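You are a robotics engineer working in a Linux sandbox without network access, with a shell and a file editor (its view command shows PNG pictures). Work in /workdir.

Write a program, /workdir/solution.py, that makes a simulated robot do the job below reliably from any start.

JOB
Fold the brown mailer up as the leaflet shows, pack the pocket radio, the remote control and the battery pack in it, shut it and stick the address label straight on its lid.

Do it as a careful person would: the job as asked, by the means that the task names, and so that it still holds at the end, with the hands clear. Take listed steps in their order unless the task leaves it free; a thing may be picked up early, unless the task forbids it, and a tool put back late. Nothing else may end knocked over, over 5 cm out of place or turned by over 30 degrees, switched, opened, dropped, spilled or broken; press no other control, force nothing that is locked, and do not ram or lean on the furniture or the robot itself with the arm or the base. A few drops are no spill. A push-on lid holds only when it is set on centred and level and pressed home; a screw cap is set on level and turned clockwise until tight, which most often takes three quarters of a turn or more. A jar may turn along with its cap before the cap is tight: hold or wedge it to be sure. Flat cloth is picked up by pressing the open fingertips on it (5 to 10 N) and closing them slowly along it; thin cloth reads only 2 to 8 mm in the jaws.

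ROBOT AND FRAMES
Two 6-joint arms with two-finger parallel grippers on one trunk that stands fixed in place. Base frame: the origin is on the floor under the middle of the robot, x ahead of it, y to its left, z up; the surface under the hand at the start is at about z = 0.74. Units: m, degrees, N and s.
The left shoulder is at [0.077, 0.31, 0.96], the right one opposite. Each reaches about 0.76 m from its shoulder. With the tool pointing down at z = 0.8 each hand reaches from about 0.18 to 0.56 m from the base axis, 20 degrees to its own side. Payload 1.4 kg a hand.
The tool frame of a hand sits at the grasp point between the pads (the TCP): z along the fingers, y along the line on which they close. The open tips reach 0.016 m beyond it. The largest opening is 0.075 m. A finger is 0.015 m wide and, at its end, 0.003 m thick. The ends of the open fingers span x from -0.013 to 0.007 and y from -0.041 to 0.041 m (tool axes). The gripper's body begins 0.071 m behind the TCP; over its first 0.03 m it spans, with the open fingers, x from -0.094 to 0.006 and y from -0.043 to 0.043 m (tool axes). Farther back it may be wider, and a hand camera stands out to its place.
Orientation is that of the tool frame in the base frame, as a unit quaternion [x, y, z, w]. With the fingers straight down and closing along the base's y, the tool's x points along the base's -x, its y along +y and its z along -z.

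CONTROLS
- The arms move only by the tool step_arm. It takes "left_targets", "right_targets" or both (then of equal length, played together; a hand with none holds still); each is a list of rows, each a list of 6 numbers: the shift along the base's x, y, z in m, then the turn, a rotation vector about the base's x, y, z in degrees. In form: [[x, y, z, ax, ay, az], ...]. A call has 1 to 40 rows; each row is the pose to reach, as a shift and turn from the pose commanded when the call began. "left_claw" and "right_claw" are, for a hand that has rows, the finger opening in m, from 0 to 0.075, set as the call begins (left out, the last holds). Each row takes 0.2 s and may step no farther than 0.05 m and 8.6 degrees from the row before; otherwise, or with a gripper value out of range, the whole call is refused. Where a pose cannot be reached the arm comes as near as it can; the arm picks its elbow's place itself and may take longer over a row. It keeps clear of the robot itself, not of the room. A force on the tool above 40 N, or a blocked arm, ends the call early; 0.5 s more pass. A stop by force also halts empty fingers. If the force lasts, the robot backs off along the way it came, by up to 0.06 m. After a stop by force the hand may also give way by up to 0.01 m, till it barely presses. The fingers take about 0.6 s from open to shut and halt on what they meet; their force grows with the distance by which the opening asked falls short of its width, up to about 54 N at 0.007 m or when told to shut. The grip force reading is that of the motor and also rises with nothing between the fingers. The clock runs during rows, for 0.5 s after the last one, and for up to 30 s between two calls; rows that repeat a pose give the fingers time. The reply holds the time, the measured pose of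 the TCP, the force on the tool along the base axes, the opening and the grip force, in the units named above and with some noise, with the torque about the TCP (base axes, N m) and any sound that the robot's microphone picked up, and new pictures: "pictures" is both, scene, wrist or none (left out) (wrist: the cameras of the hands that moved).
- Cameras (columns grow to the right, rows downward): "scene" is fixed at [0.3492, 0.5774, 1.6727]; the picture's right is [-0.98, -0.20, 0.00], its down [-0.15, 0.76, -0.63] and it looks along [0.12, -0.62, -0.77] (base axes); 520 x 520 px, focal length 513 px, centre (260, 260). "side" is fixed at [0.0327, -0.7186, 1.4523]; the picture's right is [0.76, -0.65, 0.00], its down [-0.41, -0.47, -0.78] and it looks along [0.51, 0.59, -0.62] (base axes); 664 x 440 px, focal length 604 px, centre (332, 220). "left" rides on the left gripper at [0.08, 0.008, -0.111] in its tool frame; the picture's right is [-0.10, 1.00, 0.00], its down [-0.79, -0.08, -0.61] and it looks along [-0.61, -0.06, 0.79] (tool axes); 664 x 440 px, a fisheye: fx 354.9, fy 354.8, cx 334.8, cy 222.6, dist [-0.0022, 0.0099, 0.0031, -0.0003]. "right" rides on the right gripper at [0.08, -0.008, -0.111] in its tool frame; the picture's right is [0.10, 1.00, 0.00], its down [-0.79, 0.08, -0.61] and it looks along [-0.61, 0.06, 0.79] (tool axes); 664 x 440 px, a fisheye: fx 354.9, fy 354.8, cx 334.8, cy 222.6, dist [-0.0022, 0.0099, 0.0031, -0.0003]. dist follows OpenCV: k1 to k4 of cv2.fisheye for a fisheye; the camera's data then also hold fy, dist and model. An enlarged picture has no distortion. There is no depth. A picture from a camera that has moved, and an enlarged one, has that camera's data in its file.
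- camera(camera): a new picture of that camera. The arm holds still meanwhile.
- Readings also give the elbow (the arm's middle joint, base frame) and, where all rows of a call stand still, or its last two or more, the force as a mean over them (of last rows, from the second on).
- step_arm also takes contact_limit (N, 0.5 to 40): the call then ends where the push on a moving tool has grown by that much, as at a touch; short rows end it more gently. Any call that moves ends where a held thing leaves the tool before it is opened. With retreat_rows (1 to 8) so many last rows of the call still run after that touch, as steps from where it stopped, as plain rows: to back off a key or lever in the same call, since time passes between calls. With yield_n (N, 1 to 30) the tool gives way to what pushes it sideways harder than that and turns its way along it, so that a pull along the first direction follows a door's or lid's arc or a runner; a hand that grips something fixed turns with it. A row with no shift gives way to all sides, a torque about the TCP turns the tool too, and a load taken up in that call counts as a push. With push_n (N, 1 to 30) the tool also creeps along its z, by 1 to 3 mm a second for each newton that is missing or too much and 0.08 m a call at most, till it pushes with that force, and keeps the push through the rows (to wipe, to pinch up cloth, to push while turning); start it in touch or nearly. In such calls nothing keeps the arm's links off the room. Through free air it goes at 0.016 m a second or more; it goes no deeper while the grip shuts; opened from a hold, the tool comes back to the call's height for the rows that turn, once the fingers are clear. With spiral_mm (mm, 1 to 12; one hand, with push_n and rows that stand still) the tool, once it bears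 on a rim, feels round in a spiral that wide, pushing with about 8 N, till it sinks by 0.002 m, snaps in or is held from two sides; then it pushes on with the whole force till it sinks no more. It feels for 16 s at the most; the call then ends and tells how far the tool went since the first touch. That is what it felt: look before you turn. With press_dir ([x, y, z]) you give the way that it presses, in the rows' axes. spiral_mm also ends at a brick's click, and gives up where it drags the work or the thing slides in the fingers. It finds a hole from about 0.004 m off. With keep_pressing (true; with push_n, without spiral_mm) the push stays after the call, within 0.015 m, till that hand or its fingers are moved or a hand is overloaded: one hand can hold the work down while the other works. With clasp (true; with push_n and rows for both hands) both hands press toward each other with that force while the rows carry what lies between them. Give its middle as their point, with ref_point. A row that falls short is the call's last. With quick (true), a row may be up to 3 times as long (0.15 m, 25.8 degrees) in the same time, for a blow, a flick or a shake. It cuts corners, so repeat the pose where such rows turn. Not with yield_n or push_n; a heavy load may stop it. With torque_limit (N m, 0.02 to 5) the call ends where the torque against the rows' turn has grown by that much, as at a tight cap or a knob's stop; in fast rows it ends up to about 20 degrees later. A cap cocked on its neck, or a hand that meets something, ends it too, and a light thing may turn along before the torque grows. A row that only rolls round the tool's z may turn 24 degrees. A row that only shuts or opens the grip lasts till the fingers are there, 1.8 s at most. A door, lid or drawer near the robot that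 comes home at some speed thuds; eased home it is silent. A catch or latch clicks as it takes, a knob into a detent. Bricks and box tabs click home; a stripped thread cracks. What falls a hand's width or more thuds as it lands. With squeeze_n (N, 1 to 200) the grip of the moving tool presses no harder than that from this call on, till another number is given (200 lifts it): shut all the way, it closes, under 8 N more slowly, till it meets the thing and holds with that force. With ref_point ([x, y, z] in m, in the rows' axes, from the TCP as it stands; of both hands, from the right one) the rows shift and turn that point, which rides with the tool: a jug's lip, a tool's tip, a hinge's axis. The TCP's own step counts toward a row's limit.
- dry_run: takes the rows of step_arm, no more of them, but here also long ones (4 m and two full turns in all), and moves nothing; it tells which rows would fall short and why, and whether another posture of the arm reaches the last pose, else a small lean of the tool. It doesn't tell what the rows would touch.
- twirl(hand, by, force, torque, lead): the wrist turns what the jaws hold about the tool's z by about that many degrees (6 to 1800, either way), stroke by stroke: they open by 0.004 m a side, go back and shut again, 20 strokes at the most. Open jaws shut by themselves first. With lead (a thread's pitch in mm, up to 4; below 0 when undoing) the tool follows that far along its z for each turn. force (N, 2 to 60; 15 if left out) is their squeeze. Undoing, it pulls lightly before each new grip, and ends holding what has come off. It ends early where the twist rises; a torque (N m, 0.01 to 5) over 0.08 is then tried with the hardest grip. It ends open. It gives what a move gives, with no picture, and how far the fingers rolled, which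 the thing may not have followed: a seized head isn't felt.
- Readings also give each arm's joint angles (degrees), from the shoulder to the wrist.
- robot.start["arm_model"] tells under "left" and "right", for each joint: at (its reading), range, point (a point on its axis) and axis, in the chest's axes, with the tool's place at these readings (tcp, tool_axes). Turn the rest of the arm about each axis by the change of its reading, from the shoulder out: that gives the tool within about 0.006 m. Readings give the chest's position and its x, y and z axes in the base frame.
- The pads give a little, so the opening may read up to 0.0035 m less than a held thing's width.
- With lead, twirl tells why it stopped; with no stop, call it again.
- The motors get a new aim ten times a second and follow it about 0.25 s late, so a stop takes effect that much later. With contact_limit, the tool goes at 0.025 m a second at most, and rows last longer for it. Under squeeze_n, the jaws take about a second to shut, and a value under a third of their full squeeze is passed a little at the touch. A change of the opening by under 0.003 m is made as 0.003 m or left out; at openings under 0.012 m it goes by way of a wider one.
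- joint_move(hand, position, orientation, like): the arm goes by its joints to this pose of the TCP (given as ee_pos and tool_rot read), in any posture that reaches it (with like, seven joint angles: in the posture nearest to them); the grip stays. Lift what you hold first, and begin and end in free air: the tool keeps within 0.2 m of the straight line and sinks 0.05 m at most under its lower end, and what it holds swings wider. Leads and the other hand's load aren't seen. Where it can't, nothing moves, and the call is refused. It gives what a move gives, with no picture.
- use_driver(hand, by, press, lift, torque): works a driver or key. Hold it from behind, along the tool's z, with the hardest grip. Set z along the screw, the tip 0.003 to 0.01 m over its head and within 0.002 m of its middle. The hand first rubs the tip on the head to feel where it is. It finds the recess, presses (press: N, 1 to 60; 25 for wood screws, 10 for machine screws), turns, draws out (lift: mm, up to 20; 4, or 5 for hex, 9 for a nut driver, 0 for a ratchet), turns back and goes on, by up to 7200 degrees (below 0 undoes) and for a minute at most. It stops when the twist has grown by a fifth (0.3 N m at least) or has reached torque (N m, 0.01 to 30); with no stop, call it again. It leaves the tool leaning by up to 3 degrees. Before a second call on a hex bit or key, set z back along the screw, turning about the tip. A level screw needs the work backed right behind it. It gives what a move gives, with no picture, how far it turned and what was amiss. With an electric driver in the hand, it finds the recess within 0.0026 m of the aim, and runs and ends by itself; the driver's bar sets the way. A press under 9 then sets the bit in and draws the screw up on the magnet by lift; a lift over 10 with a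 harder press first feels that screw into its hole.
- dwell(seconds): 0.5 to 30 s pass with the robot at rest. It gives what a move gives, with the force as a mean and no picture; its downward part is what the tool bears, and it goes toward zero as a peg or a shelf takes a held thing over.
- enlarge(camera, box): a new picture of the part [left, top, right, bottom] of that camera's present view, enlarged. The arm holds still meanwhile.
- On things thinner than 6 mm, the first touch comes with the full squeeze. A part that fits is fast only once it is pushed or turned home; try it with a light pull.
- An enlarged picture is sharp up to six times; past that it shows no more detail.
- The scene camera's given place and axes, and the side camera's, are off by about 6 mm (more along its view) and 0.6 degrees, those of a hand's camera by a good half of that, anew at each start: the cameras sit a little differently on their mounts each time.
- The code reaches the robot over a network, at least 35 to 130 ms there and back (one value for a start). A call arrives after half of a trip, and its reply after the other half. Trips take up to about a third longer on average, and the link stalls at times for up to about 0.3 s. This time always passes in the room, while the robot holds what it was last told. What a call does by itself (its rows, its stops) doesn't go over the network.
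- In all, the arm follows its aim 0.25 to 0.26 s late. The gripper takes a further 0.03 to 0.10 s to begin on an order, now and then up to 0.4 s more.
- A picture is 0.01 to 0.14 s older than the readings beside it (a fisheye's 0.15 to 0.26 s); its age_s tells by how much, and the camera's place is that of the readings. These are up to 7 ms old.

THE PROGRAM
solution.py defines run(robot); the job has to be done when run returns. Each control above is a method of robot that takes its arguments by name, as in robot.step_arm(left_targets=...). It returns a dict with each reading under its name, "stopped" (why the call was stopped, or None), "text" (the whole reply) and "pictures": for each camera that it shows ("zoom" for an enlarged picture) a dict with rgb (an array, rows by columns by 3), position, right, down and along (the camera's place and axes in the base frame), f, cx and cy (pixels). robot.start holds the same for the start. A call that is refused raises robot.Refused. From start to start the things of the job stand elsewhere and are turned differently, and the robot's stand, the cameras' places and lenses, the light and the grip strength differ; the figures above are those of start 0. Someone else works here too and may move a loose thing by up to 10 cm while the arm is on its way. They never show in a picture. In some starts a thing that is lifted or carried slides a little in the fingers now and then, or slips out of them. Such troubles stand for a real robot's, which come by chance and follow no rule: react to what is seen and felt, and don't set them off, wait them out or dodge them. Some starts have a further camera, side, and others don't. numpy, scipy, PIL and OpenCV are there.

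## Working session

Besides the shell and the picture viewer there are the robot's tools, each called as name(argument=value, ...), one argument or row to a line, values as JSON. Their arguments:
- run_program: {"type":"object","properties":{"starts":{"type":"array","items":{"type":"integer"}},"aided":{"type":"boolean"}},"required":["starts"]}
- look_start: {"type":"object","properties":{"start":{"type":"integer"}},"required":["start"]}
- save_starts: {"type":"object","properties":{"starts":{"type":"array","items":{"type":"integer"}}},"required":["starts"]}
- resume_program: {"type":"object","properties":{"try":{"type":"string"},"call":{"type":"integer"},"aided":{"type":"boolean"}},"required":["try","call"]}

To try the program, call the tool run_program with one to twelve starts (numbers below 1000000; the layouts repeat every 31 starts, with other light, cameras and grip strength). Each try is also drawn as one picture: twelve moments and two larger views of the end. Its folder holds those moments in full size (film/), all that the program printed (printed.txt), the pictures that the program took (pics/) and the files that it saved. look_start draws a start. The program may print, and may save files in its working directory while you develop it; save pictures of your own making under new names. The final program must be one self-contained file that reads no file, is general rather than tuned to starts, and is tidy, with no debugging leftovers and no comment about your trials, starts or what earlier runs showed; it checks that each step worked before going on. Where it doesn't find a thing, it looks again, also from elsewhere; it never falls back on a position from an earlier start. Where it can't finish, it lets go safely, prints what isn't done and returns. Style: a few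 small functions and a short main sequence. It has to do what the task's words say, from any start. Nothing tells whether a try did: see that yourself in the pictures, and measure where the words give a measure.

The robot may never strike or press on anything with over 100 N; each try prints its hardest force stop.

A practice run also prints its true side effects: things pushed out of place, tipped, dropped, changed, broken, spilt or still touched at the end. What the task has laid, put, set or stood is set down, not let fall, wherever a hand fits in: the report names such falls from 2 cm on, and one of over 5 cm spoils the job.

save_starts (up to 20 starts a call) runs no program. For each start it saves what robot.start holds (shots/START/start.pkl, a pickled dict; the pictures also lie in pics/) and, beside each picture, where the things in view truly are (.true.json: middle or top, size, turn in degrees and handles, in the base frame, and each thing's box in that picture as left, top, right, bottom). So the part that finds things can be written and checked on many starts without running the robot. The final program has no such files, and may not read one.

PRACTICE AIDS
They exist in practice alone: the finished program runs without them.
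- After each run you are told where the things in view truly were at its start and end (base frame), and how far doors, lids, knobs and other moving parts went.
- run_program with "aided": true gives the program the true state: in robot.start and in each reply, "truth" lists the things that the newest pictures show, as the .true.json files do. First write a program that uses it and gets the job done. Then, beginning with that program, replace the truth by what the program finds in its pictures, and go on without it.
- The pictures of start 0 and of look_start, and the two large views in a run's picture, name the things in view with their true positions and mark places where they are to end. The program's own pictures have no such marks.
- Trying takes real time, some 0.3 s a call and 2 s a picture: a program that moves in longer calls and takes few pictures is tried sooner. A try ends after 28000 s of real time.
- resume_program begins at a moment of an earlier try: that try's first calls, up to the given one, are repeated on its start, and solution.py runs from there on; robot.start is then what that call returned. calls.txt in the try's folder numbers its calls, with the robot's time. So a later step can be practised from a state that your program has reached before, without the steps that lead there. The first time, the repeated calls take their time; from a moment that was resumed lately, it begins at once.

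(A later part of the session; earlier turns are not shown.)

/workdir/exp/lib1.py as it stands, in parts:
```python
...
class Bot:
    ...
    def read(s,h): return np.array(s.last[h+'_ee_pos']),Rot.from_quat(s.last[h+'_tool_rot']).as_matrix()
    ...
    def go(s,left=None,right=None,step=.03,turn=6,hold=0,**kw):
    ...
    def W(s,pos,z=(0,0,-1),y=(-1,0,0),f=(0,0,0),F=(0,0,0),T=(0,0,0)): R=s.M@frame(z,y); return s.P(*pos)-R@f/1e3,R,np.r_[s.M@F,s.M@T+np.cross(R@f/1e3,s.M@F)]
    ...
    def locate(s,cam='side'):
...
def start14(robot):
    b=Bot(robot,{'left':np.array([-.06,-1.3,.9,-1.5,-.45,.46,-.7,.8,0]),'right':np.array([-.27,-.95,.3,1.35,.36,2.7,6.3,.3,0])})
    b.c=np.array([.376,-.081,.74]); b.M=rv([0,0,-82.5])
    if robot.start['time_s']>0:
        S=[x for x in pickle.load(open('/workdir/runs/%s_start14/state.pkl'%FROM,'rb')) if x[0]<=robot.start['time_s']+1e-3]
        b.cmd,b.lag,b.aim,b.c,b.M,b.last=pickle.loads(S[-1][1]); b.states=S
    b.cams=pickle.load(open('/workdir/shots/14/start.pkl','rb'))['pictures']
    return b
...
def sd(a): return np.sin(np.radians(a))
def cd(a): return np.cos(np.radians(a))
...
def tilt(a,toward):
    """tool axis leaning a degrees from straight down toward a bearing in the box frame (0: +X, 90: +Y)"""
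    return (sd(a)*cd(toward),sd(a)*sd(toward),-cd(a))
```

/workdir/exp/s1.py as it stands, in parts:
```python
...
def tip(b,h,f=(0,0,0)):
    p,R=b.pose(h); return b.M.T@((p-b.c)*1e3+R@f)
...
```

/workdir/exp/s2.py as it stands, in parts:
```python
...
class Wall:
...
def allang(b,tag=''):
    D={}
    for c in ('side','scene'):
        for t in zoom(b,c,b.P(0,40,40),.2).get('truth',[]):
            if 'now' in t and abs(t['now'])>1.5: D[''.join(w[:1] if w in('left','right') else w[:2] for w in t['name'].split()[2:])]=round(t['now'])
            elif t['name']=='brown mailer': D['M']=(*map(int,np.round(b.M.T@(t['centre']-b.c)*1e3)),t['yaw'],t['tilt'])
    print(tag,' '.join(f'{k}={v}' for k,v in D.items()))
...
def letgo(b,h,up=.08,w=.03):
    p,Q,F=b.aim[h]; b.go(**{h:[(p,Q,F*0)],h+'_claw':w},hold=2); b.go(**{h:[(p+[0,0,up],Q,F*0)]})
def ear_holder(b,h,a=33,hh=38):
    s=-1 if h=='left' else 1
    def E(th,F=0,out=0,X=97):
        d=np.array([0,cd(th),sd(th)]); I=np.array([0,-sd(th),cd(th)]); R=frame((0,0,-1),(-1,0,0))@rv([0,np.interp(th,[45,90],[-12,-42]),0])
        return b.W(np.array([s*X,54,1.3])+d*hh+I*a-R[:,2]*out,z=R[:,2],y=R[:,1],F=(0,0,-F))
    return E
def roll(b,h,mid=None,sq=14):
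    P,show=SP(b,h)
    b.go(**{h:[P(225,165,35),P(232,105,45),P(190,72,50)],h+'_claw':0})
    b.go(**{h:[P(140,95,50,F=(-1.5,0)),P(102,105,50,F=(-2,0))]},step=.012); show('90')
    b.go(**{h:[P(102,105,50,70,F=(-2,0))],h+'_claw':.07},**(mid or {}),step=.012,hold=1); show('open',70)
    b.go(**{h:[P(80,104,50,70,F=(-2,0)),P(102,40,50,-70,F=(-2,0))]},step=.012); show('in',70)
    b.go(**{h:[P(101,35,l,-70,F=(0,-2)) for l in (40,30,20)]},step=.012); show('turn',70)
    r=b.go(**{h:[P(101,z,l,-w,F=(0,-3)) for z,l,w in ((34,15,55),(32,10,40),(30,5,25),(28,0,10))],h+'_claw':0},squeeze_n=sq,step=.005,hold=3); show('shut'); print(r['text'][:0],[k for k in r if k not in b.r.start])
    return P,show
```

resume_program(
  try="runs/058_start14",
  call=185,
  aided=true,
)

```text
start 14: the program ran to its end; ended at 275 s after 25 calls; force stops 0; side effects: ml box front is still touched; ml box right back ear is still touched; ml box left side is still touched; ml box left inner is still touched; ml box left dust is still touched; picture: runs/059_start14/film.png
truly, at the start (base frame, m): brown mailer middle [0.376, -0.081, 0.741], turned -82.0 degrees; pocket radio middle [0.334, 0.216, 0.748], turned -82.0 degrees; brown mailer inside top [0.38, -0.08, 0.743], turned -82.0 degrees; remote control middle [0.462, 0.275, 0.748], turned -116.0 degrees; battery pack middle [0.545, 0.192, 0.748], turned -96.0 degrees; address label middle [0.449, -0.428, 0.815], turned -71.0 degrees; brown mailer front wall middle [0.289, -0.093, 0.741], turned to 0.0 degrees (shut 90.0, open 0.0); brown mailer right front ear middle [0.306, -0.21, 0.741], turned to -0.0 degrees (shut 90.0, open 0.0); brown mailer right outer wall middle [0.393, -0.212, 0.741], turned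 to -0.0 degrees (shut 90.0, open 0.0); brown mailer left front ear middle [0.274, 0.025, 0.741], turned to -0.0 degrees (shut 90.0, open 0.0); brown mailer right wall top middle [0.398, -0.249, 0.741], turned to 0.0 degrees (shut 90.0, open 0.0); brown mailer back wall middle [0.463, -0.069, 0.741], turned to -0.0 degrees (shut 90.0, open 0.0); brown mailer left outer wall middle [0.358, 0.05, 0.741], turned to -0.0 degrees (shut 90.0, open 0.0); brown mailer right back ear middle [0.477, -0.187, 0.741], turned to 0.0 degrees (shut 90.0, open 0.0); brown mailer right inner wall middle [0.403, -0.286, 0.741], turned to 0.0 degrees (shut 90.0, open 0.0); brown mailer left wall top middle [0.353, 0.087, 0.741], turned to 0.0 degrees (shut 90.0, open 0.0)
truly, at the end (base frame, m): brown mailer middle [0.402, 0.03, 0.741], turned -91.0 degrees; pocket radio middle [0.336, 0.222, 0.748], turned -84.0 degrees; remote control middle [0.462, 0.275, 0.748], turned -116.0 degrees; battery pack middle [0.545, 0.192, 0.748], turned -96.0 degrees; address label middle [0.449, -0.428, 0.815], turned -71.0 degrees; brown mailer left front ear middle [0.368, 0.126, 0.778], turned to 89.4 degrees (shut 90.0, open 0.0); brown mailer right back ear middle [0.434, -0.067, 0.777], turned to 87.8 degrees (shut 90.0, open 0.0); brown mailer left outer wall middle [0.405, 0.128, 0.776], turned to 89.7 degrees (shut 90.0, open 0.0); brown mailer left inner wall middle [0.404, 0.117, 0.78], turned to 113.2 degrees (shut 90.0, open 0.0); brown mailer right outer wall middle [0.4, -0.093, 0.765], turned to 43.9 degrees (shut 90.0, open 0.0); brown mailer right front ear middle [0.363, -0.066, 0.778], turned to 85.0 degrees (shut 90.0, open 0.0); brown mailer right wall top middle [0.399, -0.12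, 0.791], turned to 1.3 degrees (shut 90.0, open 0.0); brown mailer left wall top middle [0.404, 0.125, 0.811], turned to 57.8 degrees (shut 90.0, open 0.0); brown mailer left back ear middle [0.439, 0.124, 0.777], turned to 89.5 degrees (shut 90.0, open 0.0); brown mailer right inner wall middle [0.398, -0.145, 0.818], turned to 1.3 degrees (shut 90.0, open 0.0); brown mailer right lid wing middle [0.464, -0.084, 0.861], turned to 0.2 degrees (shut 90.0, open 0.0)
truly, parts that move: brown mailer front wall turns from 90 (shut) to 0 (open) degrees: 0 at the start, 0 to 80.9 on the way, 78.2 at the end; brown mailer right front ear turns from 90 (shut) to 0 (open) degrees: -0 at the start, -16.1 to 164.7 on the way, 85 at the end; brown mailer right outer wall turns from 90 (shut) to 0 (open) degrees: -0 at the start, -0 to 87.5 on the way, 43.9 at the end; brown mailer left front ear turns from 90 (shut) to 0 (open) degrees: -0 at the start, -0 to 99.5 on the way, 89.4 at the end; brown mailer right wall top turns from 90 (shut) to 0 (open) degrees: 0 at the start, -0.1 to 11.8 on the way, 1.3 at the end; brown mailer back wall turns from 90 (shut) to 0 (open) degrees: -0 at the start, -0 to 80.8 on the way, 80.8 at the end; brown mailer left outer wall turns from 90 (shut) to 0 (open) degrees: -0 at the start, -0 to 92.1 on the way, 89.7 at the end; brown mailer right back ear turns from 90 (shut) to 0 (open) degrees: 0 at the start, 0 to 152.5 on the way, 87.8 at the end
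 M=(0, 0, 1, -88.0, 0) rbaea=91 rouwa=44 frwa=81 lfrea=86 rfrea=85 louwa=44 bawa=80
 M=(0, 0, 2, -87.0, 0) rbaea=91 rouwa=44 rfrea=85 bawa=81 frwa=78 li=6
90 0.0 [-99. -15. 108.] [88.8, 2.8, 2.1, 89.2, None, None, None] 95.1 145.2
open 0.0703 [-99. -19. 105.] [88.5, 4.4, 3.9, 89.1, 89.2, None, None] 91.5 144.9
in 0.0703 [-55. -17.  95.] [92.1, 44.1, 10.7, 99.4, 105.8, None, None] 32.8 111.8
turn 0.0703 [-38. -11.  59.] [90.5, 73.3, 35.1, 98.0, 91.6, None, None] 25.6 48.7
shut 0.0367 [-98.  -7.  29.] [89.4, 58.9, 105.2, 89.3, 89.4, None, None] 73.5 6.4
 ['left_mean force', 'right_mean force', "left joints allow a turn about the tool's z of"]
 M=(-1, 9, 2, -90.0, 0) lfrea=89 rbaea=89 louwa=89 linwa=106 lwato=59 rouwa=44 rfrea=85 lbaea=89
press 0.0185 [-97. -14.  15.] [89.7, 57.8, 113.2, 89.4, 89.5, None, None] 81.7 4.6
 M=(-3, 11, 1, -91.0, 0) lfrea=89 rbaea=88 louwa=90 linwa=113 rouwa=44 rfrea=85 lwato=58 lbaea=90
```

```bash
cd /workdir
python3 - <<'EOF'
s=open('exp/s2.py').read()
s=s.replace("np.interp(th,[45,90],[-12,-42])","39-th")
i=s.rindex("    b.go(**{h:[P(80,104,50,70")
s=s[:i]+'''    def A(be,F=2):
        x,z=92+45*cd(90+be),70+45*sd(90+be); l=np.interp(be,[50,90,120,150,180],[50,35,22,10,0]); x=min(x,89); w=min(70,(100-x)/cd(l)); return P(x,z,l,w,F=(-F*cd(be),-F*sd(be)-1))
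    b.go(**{h:[P(80,104,50,70,F=(-2,0)),A(55)]},step=.012); show('in',70)
    b.go(**{h:[A(70),A(85),A(100)],h+'_claw':.06},step=.012); show('turn',60)
    for B in ((110,120,130),(140,150,160),(170,180,180)):
        r=b.go(**{h:[A(x,0) for x in B],h+'_claw':0},squeeze_n=sq,step=.006,hold=2); show(B[-1])
    return P,show
'''
s=s.replace("mid=None,sq=14","mid=None,sq=8")
open('exp/s2.py','w').write(s)
EOF
cat > exp/e22.py <<'EOF'
FROM='058'
def run(robot):
    b=start14(robot); W=b.W; E=ear_holder(b,'right')
    b.go(right=[E(45,out=130,X=101),E(45,out=50,X=101),E(45,X=101)],right_claw=.03); b.go(right=[E(45,X=99)],right_claw=0,squeeze_n=200,hold=3); print(b.last['right_opening'],tip(b,'right'))
    b.go(right=[E(t,(t-45)/2.5) for t in range(50,81,5)],hold=2); print(tip(b,'right')); allang(b)
    letgo(b,'left',.11); b.go(left=[W((-200,-20,180),z=tilt(35,0),y=(0,1,0)),W((-225,-15,170),z=tilt(35,20),y=(-1,0,0))]); b.locate(); allang(b)
    P,show=roll(b,'left',dict(right=[E(90,18,X=96)])); allang(b)
    b.go(left=[P(96,22,0,F=(0,-15))],hold=2); show('press'); allang(b)
EOF
tail -12 runs/058_start14/calls.txt
```

```text
174 242.3 s step_arm
175 242.3 s enlarge
176 243.1 s step_arm
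177 243.2 s enlarge
178 243.3 s enlarge
179 243.3 s enlarge
180 243.4 s enlarge
181 246.3 s step_arm
182 247.7 s step_arm
183 250.5 s step_arm
184 250.6 s enlarge
185 250.6 s enlarge
```

```bash
cd /workdir; ./mk e22 180
```

```text
dry ok 33 calls
```

resume_program(
  try="runs/058_start14",
  call=180,
  aided=true,
)

```text
start 14: the program ran to its end; ended at 275 s after 33 calls; force stops 0; side effects: ml box right front ear is still touched; ml box right back ear is still touched; ml box left side is still touched; ml box left inner is still touched; picture: runs/060_start14/film.png
truly, at the start (base frame, m): brown mailer middle [0.376, -0.081, 0.741], turned -82.0 degrees; pocket radio middle [0.334, 0.216, 0.748], turned -82.0 degrees; brown mailer inside top [0.38, -0.08, 0.743], turned -82.0 degrees; remote control middle [0.462, 0.275, 0.748], turned -116.0 degrees; battery pack middle [0.545, 0.192, 0.748], turned -96.0 degrees; address label middle [0.449, -0.428, 0.815], turned -71.0 degrees; brown mailer front wall middle [0.289, -0.093, 0.741], turned to 0.0 degrees (shut 90.0, open 0.0); brown mailer right front ear middle [0.306, -0.21, 0.741], turned to -0.0 degrees (shut 90.0, open 0.0); brown mailer right outer wall middle [0.393, -0.212, 0.741], turned to -0.0 degrees (shut 90.0, open 0.0); brown mailer left front ear middle [0.274, 0.025, 0.741], turned to -0.0 degrees (shut 90.0, open 0.0); brown mailer right wall top middle [0.398, -0.249, 0.741], turned to 0.0 degrees (shut 90.0, open 0.0); brown mailer back wall middle [0.463, -0.069, 0.741], turned to -0.0 degrees (shut 90.0, open 0.0); brown mailer left outer wall middle [0.358, 0.05, 0.741], turned to -0.0 degrees (shut 90.0, open 0.0); brown mailer right back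 ear middle [0.477, -0.187, 0.741], turned to 0.0 degrees (shut 90.0, open 0.0); brown mailer right inner wall middle [0.403, -0.286, 0.741], turned to 0.0 degrees (shut 90.0, open 0.0); brown mailer left wall top middle [0.353, 0.087, 0.741], turned to 0.0 degrees (shut 90.0, open 0.0)
truly, at the end (base frame, m): brown mailer middle [0.391, 0.025, 0.741], turned -88.0 degrees; pocket radio middle [0.336, 0.222, 0.748], turned -84.0 degrees; brown mailer inside top [0.395, 0.025, 0.743], turned -88.0 degrees; remote control middle [0.462, 0.275, 0.748], turned -116.0 degrees; battery pack middle [0.545, 0.192, 0.748], turned -96.0 degrees; address label middle [0.449, -0.428, 0.815], turned -71.0 degrees; brown mailer left front ear middle [0.351, 0.118, 0.778], turned to 89.8 degrees (shut 90.0, open 0.0); brown mailer left inner wall middle [0.387, 0.117, 0.779], turned to 115.8 degrees (shut 90.0, open 0.0); brown mailer left outer wall middle [0.387, 0.123, 0.776], turned to 90.2 degrees (shut 90.0, open 0.0); brown mailer right back ear middle [0.429, -0.069, 0.776], turned to 89.1 degrees (shut 90.0, open 0.0); brown mailer left wall top middle [0.387, 0.12, 0.811], turned to 64.0 degrees (shut 90.0, open 0.0); brown mailer right outer wall middle [0.397, -0.098, 0.765], turned to 44.0 degrees (shut 90.0, open 0.0); brown mailer right front ear middle [0.359, -0.074, 0.778], turned to 84.5 degrees (shut 90.0, open 0.0); brown mailer left back ear middle [0.421, 0.121, 0.776], turned to 89.7 degrees (shut 90.0, open 0.0); brown mailer right wall top middle [0.398, -0.125, 0.791], turned to 1.3 degrees (shut 90.0, open 0.0); brown mailer right inner wall middle [0.399, -0.15, 0.818], turned to 1.3 degrees (shut 90.0, open 0.0)
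truly, parts that move: brown mailer front wall turns from 90 (shut) to 0 (open) degrees: 0 at the start, 0 to 80.9 on the way, 77.9 at the end; brown mailer right front ear turns from 90 (shut) to 0 (open) degrees: -0 at the start, -16.1 to 164.7 on the way, 84.5 at the end; brown mailer right outer wall turns from 90 (shut) to 0 (open) degrees: -0 at the start, -0 to 87.5 on the way, 44 at the end; brown mailer left front ear turns from 90 (shut) to 0 (open) degrees: -0 at the start, -0 to 93.8 on the way, 89.8 at the end; brown mailer right wall top turns from 90 (shut) to 0 (open) degrees: 0 at the start, -0.1 to 11.8 on the way, 1.3 at the end; brown mailer back wall turns from 90 (shut) to 0 (open) degrees: -0 at the start, -0 to 82.8 on the way, 82.8 at the end; brown mailer left outer wall turns from 90 (shut) to 0 (open) degrees: -0 at the start, -0 to 90.6 on the way, 90.2 at the end; brown mailer right back ear turns from 90 (shut) to 0 (open) degrees: 0 at the start, 0 to 152.5 on the way, 89.1 at the end
0.002 [94.5662 55.193  52.6403]
[94.5042 24.4838 39.5315]
 M=(-2, 4, 1, -88.0, 0) rbaea=89 rouwa=44 rfrea=85 frwa=80 lfrea=86 louwa=44 bawa=83
 M=(0, 0, 2, -88.0, 0) rbaea=89 rouwa=44 rfrea=85 bawa=83 frwa=78 li=6
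90 0.0 [-98. -17. 108.] [89.7, 2.9, 2.1, 89.4, None, None, None] 92.7 145.2
open 0.0703 [-99. -18. 105.] [89.2, 4.5, 4.0, 89.3, 89.4, None, None] 89.5 144.8
in 0.0703 [-58. -15.  90.] [90.6, 54.8, 11.7, 91.8, 93.2, None, None] 28.2 100.1
turn 0.0602 [-51. -14.  61.] [90.3, 70.7, 36.8, 93.8, 89.9, None, None] 25.5 50.3
130 0.0395 [-81. -12.  34.] [89.0, 73.9, 65.9, 91.1, 89.3, None, None] 47.3 19.1
160 0.0143 [-92. -12.  27.] [89.5, 69.8, 103.4, 89.6, 89.4, None, None] 83.7 3.0
180 0.0106 [-94. -11.  27.] [90.0, 66.7, 111.0, 90.4, 89.6, None, None] 89.3 2.7
 M=(0, 0, 1, -88.0, 0) lfrea=90 linwa=111 louwa=90 rbaea=89 lwato=66 rouwa=44 rfrea=85 lbaea=90
press 0.0084 [-96. -12.  23.] [90.2, 64.1, 115.7, 89.8, 89.7, None, None] 91.9 2.9
 M=(0, 0, 1, -88.0, 0) lfrea=90 linwa=116 louwa=90 rbaea=89 lwato=64 rouwa=44 rfrea=84 lbaea=90
```

```bash
cd /workdir && ls && ls exp runs | tr '\n' ' '
```

```text
O.pkl
cal.py
cal2.py
coll.py
dry.py
exp
geo.py
mk
mont.py
pics
rect.py
runs
shots
solution.py
start0
summ.py
t.py
top.py
v
exp: e1.py e10.py e11.py e12.py e13.py e14.py e15.py e16.py e17.py e18.py e19.py e2.py e20.py e21.py e22.py e3.py e4.py e5.py e6.py e7.py e8.py e9.py lib0.py lib1.py model.py s1.py s2.py  runs: 003_start0 004_start2 005_start0 006_start14 007_start14 008_start14 009_start14 010_start14 011_start14 012_start14 013_start14 014_start14 015_start14 016_start14 017_start14 018_start14 019_start14 020_start14 021_start14 022_start14 023_start14 024_start14 025_start14 026_start14 027_start14 028_start14 029_start14 030_start14 031_start14 032_start14 033_start14 034_start14 035_start14 036_start14 037_start14 038_start14 039_start14 040_start14 041_start14 042_start14 043_start14 044_start14 045_start14 046_start14 047_start14 048_start14 049_start14 050_start14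 051_start14 052_start14 053_start14 054_start14 055_start14 056_start14 057_start14 058_start14 059_start14 060_start14 
```

```bash
cd /workdir && cat exp/lib1.py
```

```text
import numpy as np, cv2, pickle, time
from scipy.spatial.transform import Rotation as Rot, Slerp
np.set_printoptions(precision=4,suppress=True,linewidth=160)
HANDS=('left','right')
def rv(v): return Rot.from_rotvec(np.array(v,float),degrees=True).as_matrix()
def unit(v): v=np.array(v,float); return v/np.linalg.norm(v)
DOWN=np.diag([-1.,1,-1])
def frame(z,y):
    z=unit(z); y=unit(np.array(y,float)-z*np.dot(y,z)); return np.c_[np.cross(y,z),y,z]

LAG=np.array([.25,.65,.45,.4,.35,.3]); SAG=np.array([0,.9,0,2.6,0,0])
def torques(q):
    s=lambda a:np.sin(np.radians(a)); pit=q[1]+q[2]+q[3]
    t4=s(pit)*(.07+.1*s(q[4])); t3=t4+s(q[1]+q[2]-13.76)*.45
    return np.array([0,t3+s(q[1])*.75,t3,t4,0,0])
KP=np.array([80,80,80,20,12,10.])
TIP=np.array([0,0,.016])
class Bot:
    def __init__(s,robot,cal):
        s.r=robot; s.last=dict(robot.start); s.cal=cal; s.log=[]; s.n=0; s.states=[]
        s.cmd={h:s.read(h) for h in HANDS}; s.lag={h:np.zeros(6) for h in HANDS}
        s.aim={h:(*s.pose(h),np.zeros(6)) for h in HANDS}
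    def read(s,h): return np.array(s.last[h+'_ee_pos']),Rot.from_quat(s.last[h+'_tool_rot']).as_matrix()
    def pose(s,h):
        q=ik(h,*s.read(h)); p,R=fk(h,q+s.cal[h][:6]+SAG*torques(q)); return p+R@TIP+s.cal[h][6:9]/1e3,R
    def joints(s,h,p,R):
        q=ik(h,p-R@TIP-s.cal[h][6:9]/1e3,R)-s.cal[h][:6]; return q-SAG*torques(q)
    def rows(s,h,way,step,turn):
        p,R,F=s.aim[h]; out=[]
        for q,Q,G in way:
            w=Rot.from_matrix(Q@R.T).as_rotvec(degrees=True)
            n=int(max(1,np.ceil(max(np.linalg.norm(q-p)/step,np.linalg.norm(w)/turn,np.linalg.norm(G-F)/4)-1e-6)))
            out+=[(p+(q-p)*k/n,rv(w*k/n)@R,F+(G-F)*k/n) for k in range(1,n+1)]
            p,R,F=q,Q,G
        return out
    def go(s,left=None,right=None,step=.03,turn=6,hold=0,**kw):
        P={h:s.rows(h,w,step,turn) for h,w in (('left',left),('right',right)) if w is not None}
        n=max(len(v) for v in P.values())+hold; C={}
        for h in P:
            P[h]+= [P[h][-1]]*(n-len(P[h])); C[h]=[]; q0=s.joints(h,*s.aim[h][:2])
            for w in P[h]:
                q=s.joints(h,*w[:2])
                if not (np.all(q>LIM[:,0]+1) and np.all(q<LIM[:,1]-1)): raise RuntimeError(f'reach {h} {np.round(s.M.T@(w[0]-s.c)*1e3)} {q}')
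                s.lag[h]=np.clip(s.lag[h]+3*(q-q0),-LAG,LAG); q0=q
                dq=np.degrees(jac(h,q).T@np.r_[w[2][:3],w[2][3:]+np.cross(w[1]@TIP,w[2][:3])]/KP) if w[2].any() else 0
                C[h].append(fk(h,q+s.lag[h]+dq))
        for a in range(0,n,40):
            k=dict(kw)
            if a+40<n: k.pop('pictures',None)
            for h in P:
                p,R=s.cmd[h]
                k[h+'_targets']=[[*map(float,q-p),*map(float,Rot.from_matrix(Q@R.T).as_rotvec(degrees=True))] for q,Q in C[h][a:a+40]]
                s.cmd[h]=C[h][a:a+40][-1]; s.aim[h]=P[h][a:a+40][-1]
            r=s.r.step_arm(**k); s.last.update(r); s.n+=1; s.log.append((dict(s.cmd),{k:v for k,v in r.items() if k!='pictures'}))
            s.states.append((r['time_s'],pickle.dumps((s.cmd,s.lag,s.aim,s.c,s.M,{k:v for k,v in s.last.items() if k!='pictures'})))); pickle.dump(s.states,open('state.pkl','wb'))
            for k in r:
                if 'reach' in k or 'micro' in k or 'sound' in k or 'hear' in k or 'click' in k: print('  !',k,r[k])
            if r['stopped']:
                print('STOP',r['stopped'])
                for h in P: s.cmd[h]=s.read(h); s.aim[h]=(*s.pose(h),np.zeros(6))
                break
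        return r
    def show(s,h,tag=''):
        p,R=s.pose(h); c,C,_=s.aim[h]
        print(tag,h[0],'tip',np.round(s.M.T@(p-s.c)*1e3,1),'err',np.round(s.M.T@(p-c)*1e3,1),'F',np.round(s.M.T@s.last[h+'_ft_force'],0),'op',s.last[h+'_opening'])
    def P(s,x,y,z): return s.c+s.M@[x,y,z]/1e3
    def W(s,pos,z=(0,0,-1),y=(-1,0,0),f=(0,0,0),F=(0,0,0),T=(0,0,0)): R=s.M@frame(z,y); return s.P(*pos)-R@f/1e3,R,np.r_[s.M@F,s.M@T+np.cross(R@f/1e3,s.M@F)]
    def look(s,tag='',cam='side',at=(0,30,30),half=.16):
        r=zoom(s,cam,s.P(*at),half); o=''
        for t in r.get('truth',[]):
            if 'now' in t: o+=' %s=%.0f'%(''.join(w[:1] if w in('left','right') else w[:2] for w in t['name'].split()[2:]),t['now']) if abs(t['now'])>.6 else ''
            elif t['name']=='brown mailer': o+=' M%s/%.0f/%.0f'%(np.round(s.M.T@(t['centre']-s.c)*1e3).astype(int),t['yaw'],t['tilt'])
        print(tag,'>',o); return r
    def locate(s,cam='side'):
        A=[];B=[]
        K={'':(0,0),'front wall':(0,-54),'back wall':(0,54),'right outer wall':(98.3,0),'left outer wall':(-98.3,0)}
        for c in ('side','scene'):
            for t in zoom(s,c,s.P(0,0,0),.16).get('truth',[]):
                n=t['name'][13:]
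                if t['name'].startswith('brown mailer') and n in K: A.append(K[n]); B.append((t.get('pivot') or t['centre'])[:2])
        if len(set(A))<2: print('locate failed'); return
        A=np.array(A)@[1,1j]/1e3; B=np.array(B)@[1,1j]; a=np.angle(((B-B.mean())*np.conj(A-A.mean())).sum()); c=B.mean()-np.exp(1j*a)*A.mean()
        s.c=np.array([c.real,c.imag,.74]); s.M=rv([0,0,np.degrees(a)])
def start14(robot):
    b=Bot(robot,{'left':np.array([-.06,-1.3,.9,-1.5,-.45,.46,-.7,.8,0]),'right':np.array([-.27,-.95,.3,1.35,.36,2.7,6.3,.3,0])})
    b.c=np.array([.376,-.081,.74]); b.M=rv([0,0,-82.5])
    if robot.start['time_s']>0:
        S=[x for x in pickle.load(open('/workdir/runs/%s_start14/state.pkl'%FROM,'rb')) if x[0]<=robot.start['time_s']+1e-3]
        b.cmd,b.lag,b.aim,b.c,b.M,b.last=pickle.loads(S[-1][1]); b.states=S
    b.cams=pickle.load(open('/workdir/shots/14/start.pkl','rb'))['pictures']
    return b
def project(cam,P):
    d=np.asarray(P,float)-cam['position']; x,y,z=d@cam['right'],d@cam['down'],d@cam['along']
    if 'dist' in cam:
        r=np.hypot(x,y)+1e-12; t=np.arctan2(r,z); k=cam['dist']; t=t*(1+k[0]*t**2+k[1]*t**4+k[2]*t**6+k[3]*t**8)
        return np.stack([cam['f']*t*x/r+cam['cx'],cam['fy']*t*y/r+cam['cy']],-1)
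    return np.stack([cam['f']*x/z+cam['cx'],cam['f']*y/z+cam['cy']],-1)
def zoom(b,name,P,half):
    cam=b.cams[name]; u=project(cam,P); H,W=cam['rgb'].shape[:2]
    w=half*cam['f']/np.dot(np.array(P)-cam['position'],cam['along']); hw=w*W/H
    box=[int(max(0,u[0]-hw)),int(max(0,u[1]-w)),int(min(W,u[0]+hw)),int(min(H,u[1]+w))]
    return b.r.enlarge(camera=name,box=box)
LIM=np.array([[-148,173],[-88,118],[2,175],[-88,88],[2,178],[-118,118.]])
def ik(h,p,R):
    """joint angles (6) for a tool pose; nan where out of reach"""
    sg=1 if h=='right' else -1
    W=np.array(p)+R@[-.0444,0,-.1662]-[.06,-sg*.3,.96]
    az=np.arctan2(W[1],W[0]); e=np.array([np.cos(az),np.sin(az),0]); n=np.array([-e[1],e[0],0]); z=R[:,2]
    pitch=np.arctan2(z@e,z[2])%(2*np.pi); d=np.array([np.sin(pitch),np.cos(pitch)])
    a,c=np.array([W@e-.02,W[2]])-.0739*d
    L=np.hypot(a,c); k=(L*L-.264**2-.2522**2)/(2*.264*.2522)
    if abs(k)>1: return np.full(6,np.nan)
    el=np.arccos(k); q2=np.arctan2(a,c)-np.arctan2(.2522*np.sin(el),.264+.2522*k)
    q2,q3=np.degrees(q2),np.degrees(el)+13.76
    a5=-np.cos(pitch)*e+np.sin(pitch)*np.array([0,0,1.]); y0=np.cross(a5,z)
    return np.array([sg*np.degrees(az),q2,q3,np.degrees(pitch)-q2-q3,90+-sg*np.degrees(np.arcsin(z@n)),sg*np.degrees(np.arctan2(-R[:,1]@np.cross(z,y0),R[:,1]@y0))*-1])
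def margin(h,p,R):
    q=ik(h,p,R)
    return -99 if np.isnan(q[0]) else min(np.min(q-LIM[:,0]),np.min(LIM[:,1]-q),q[2]-20)
def fk(h,q):
    sg=1 if h=='right' else -1
    R=rv([0,0,sg*q[0]]); p=np.array([.06,-sg*.3,.96])+R@[.02,0,0]
    for a,L in ((q[1],.264),(q[2]-13.76,.2522),(q[3]+13.76,.0739)):
        R=R@rv([0,a,0]); p=p+R[:,2]*L
    R=R@rv([sg*(q[4]-90),0,0])@rv([0,0,sg*q[5]])
    return p+R@[.0444,0,.1662],R

def sd(a): return np.sin(np.radians(a))
def cd(a): return np.cos(np.radians(a))
def jac(h,q):
    p,R=fk(h,q); J=np.zeros((6,6))
    for j in range(6):
        a,A=fk(h,q+np.eye(6)[j]*.01); J[:3,j]=(a-p)/np.radians(.01); J[3:,j]=Rot.from_matrix(A@R.T).as_rotvec()/np.radians(.01)
    return J

def tilt(a,toward):
    """tool axis leaning a degrees from straight down toward a bearing in the box frame (0: +X, 90: +Y)"""
    return (sd(a)*cd(toward),sd(a)*sd(toward),-cd(a))
```

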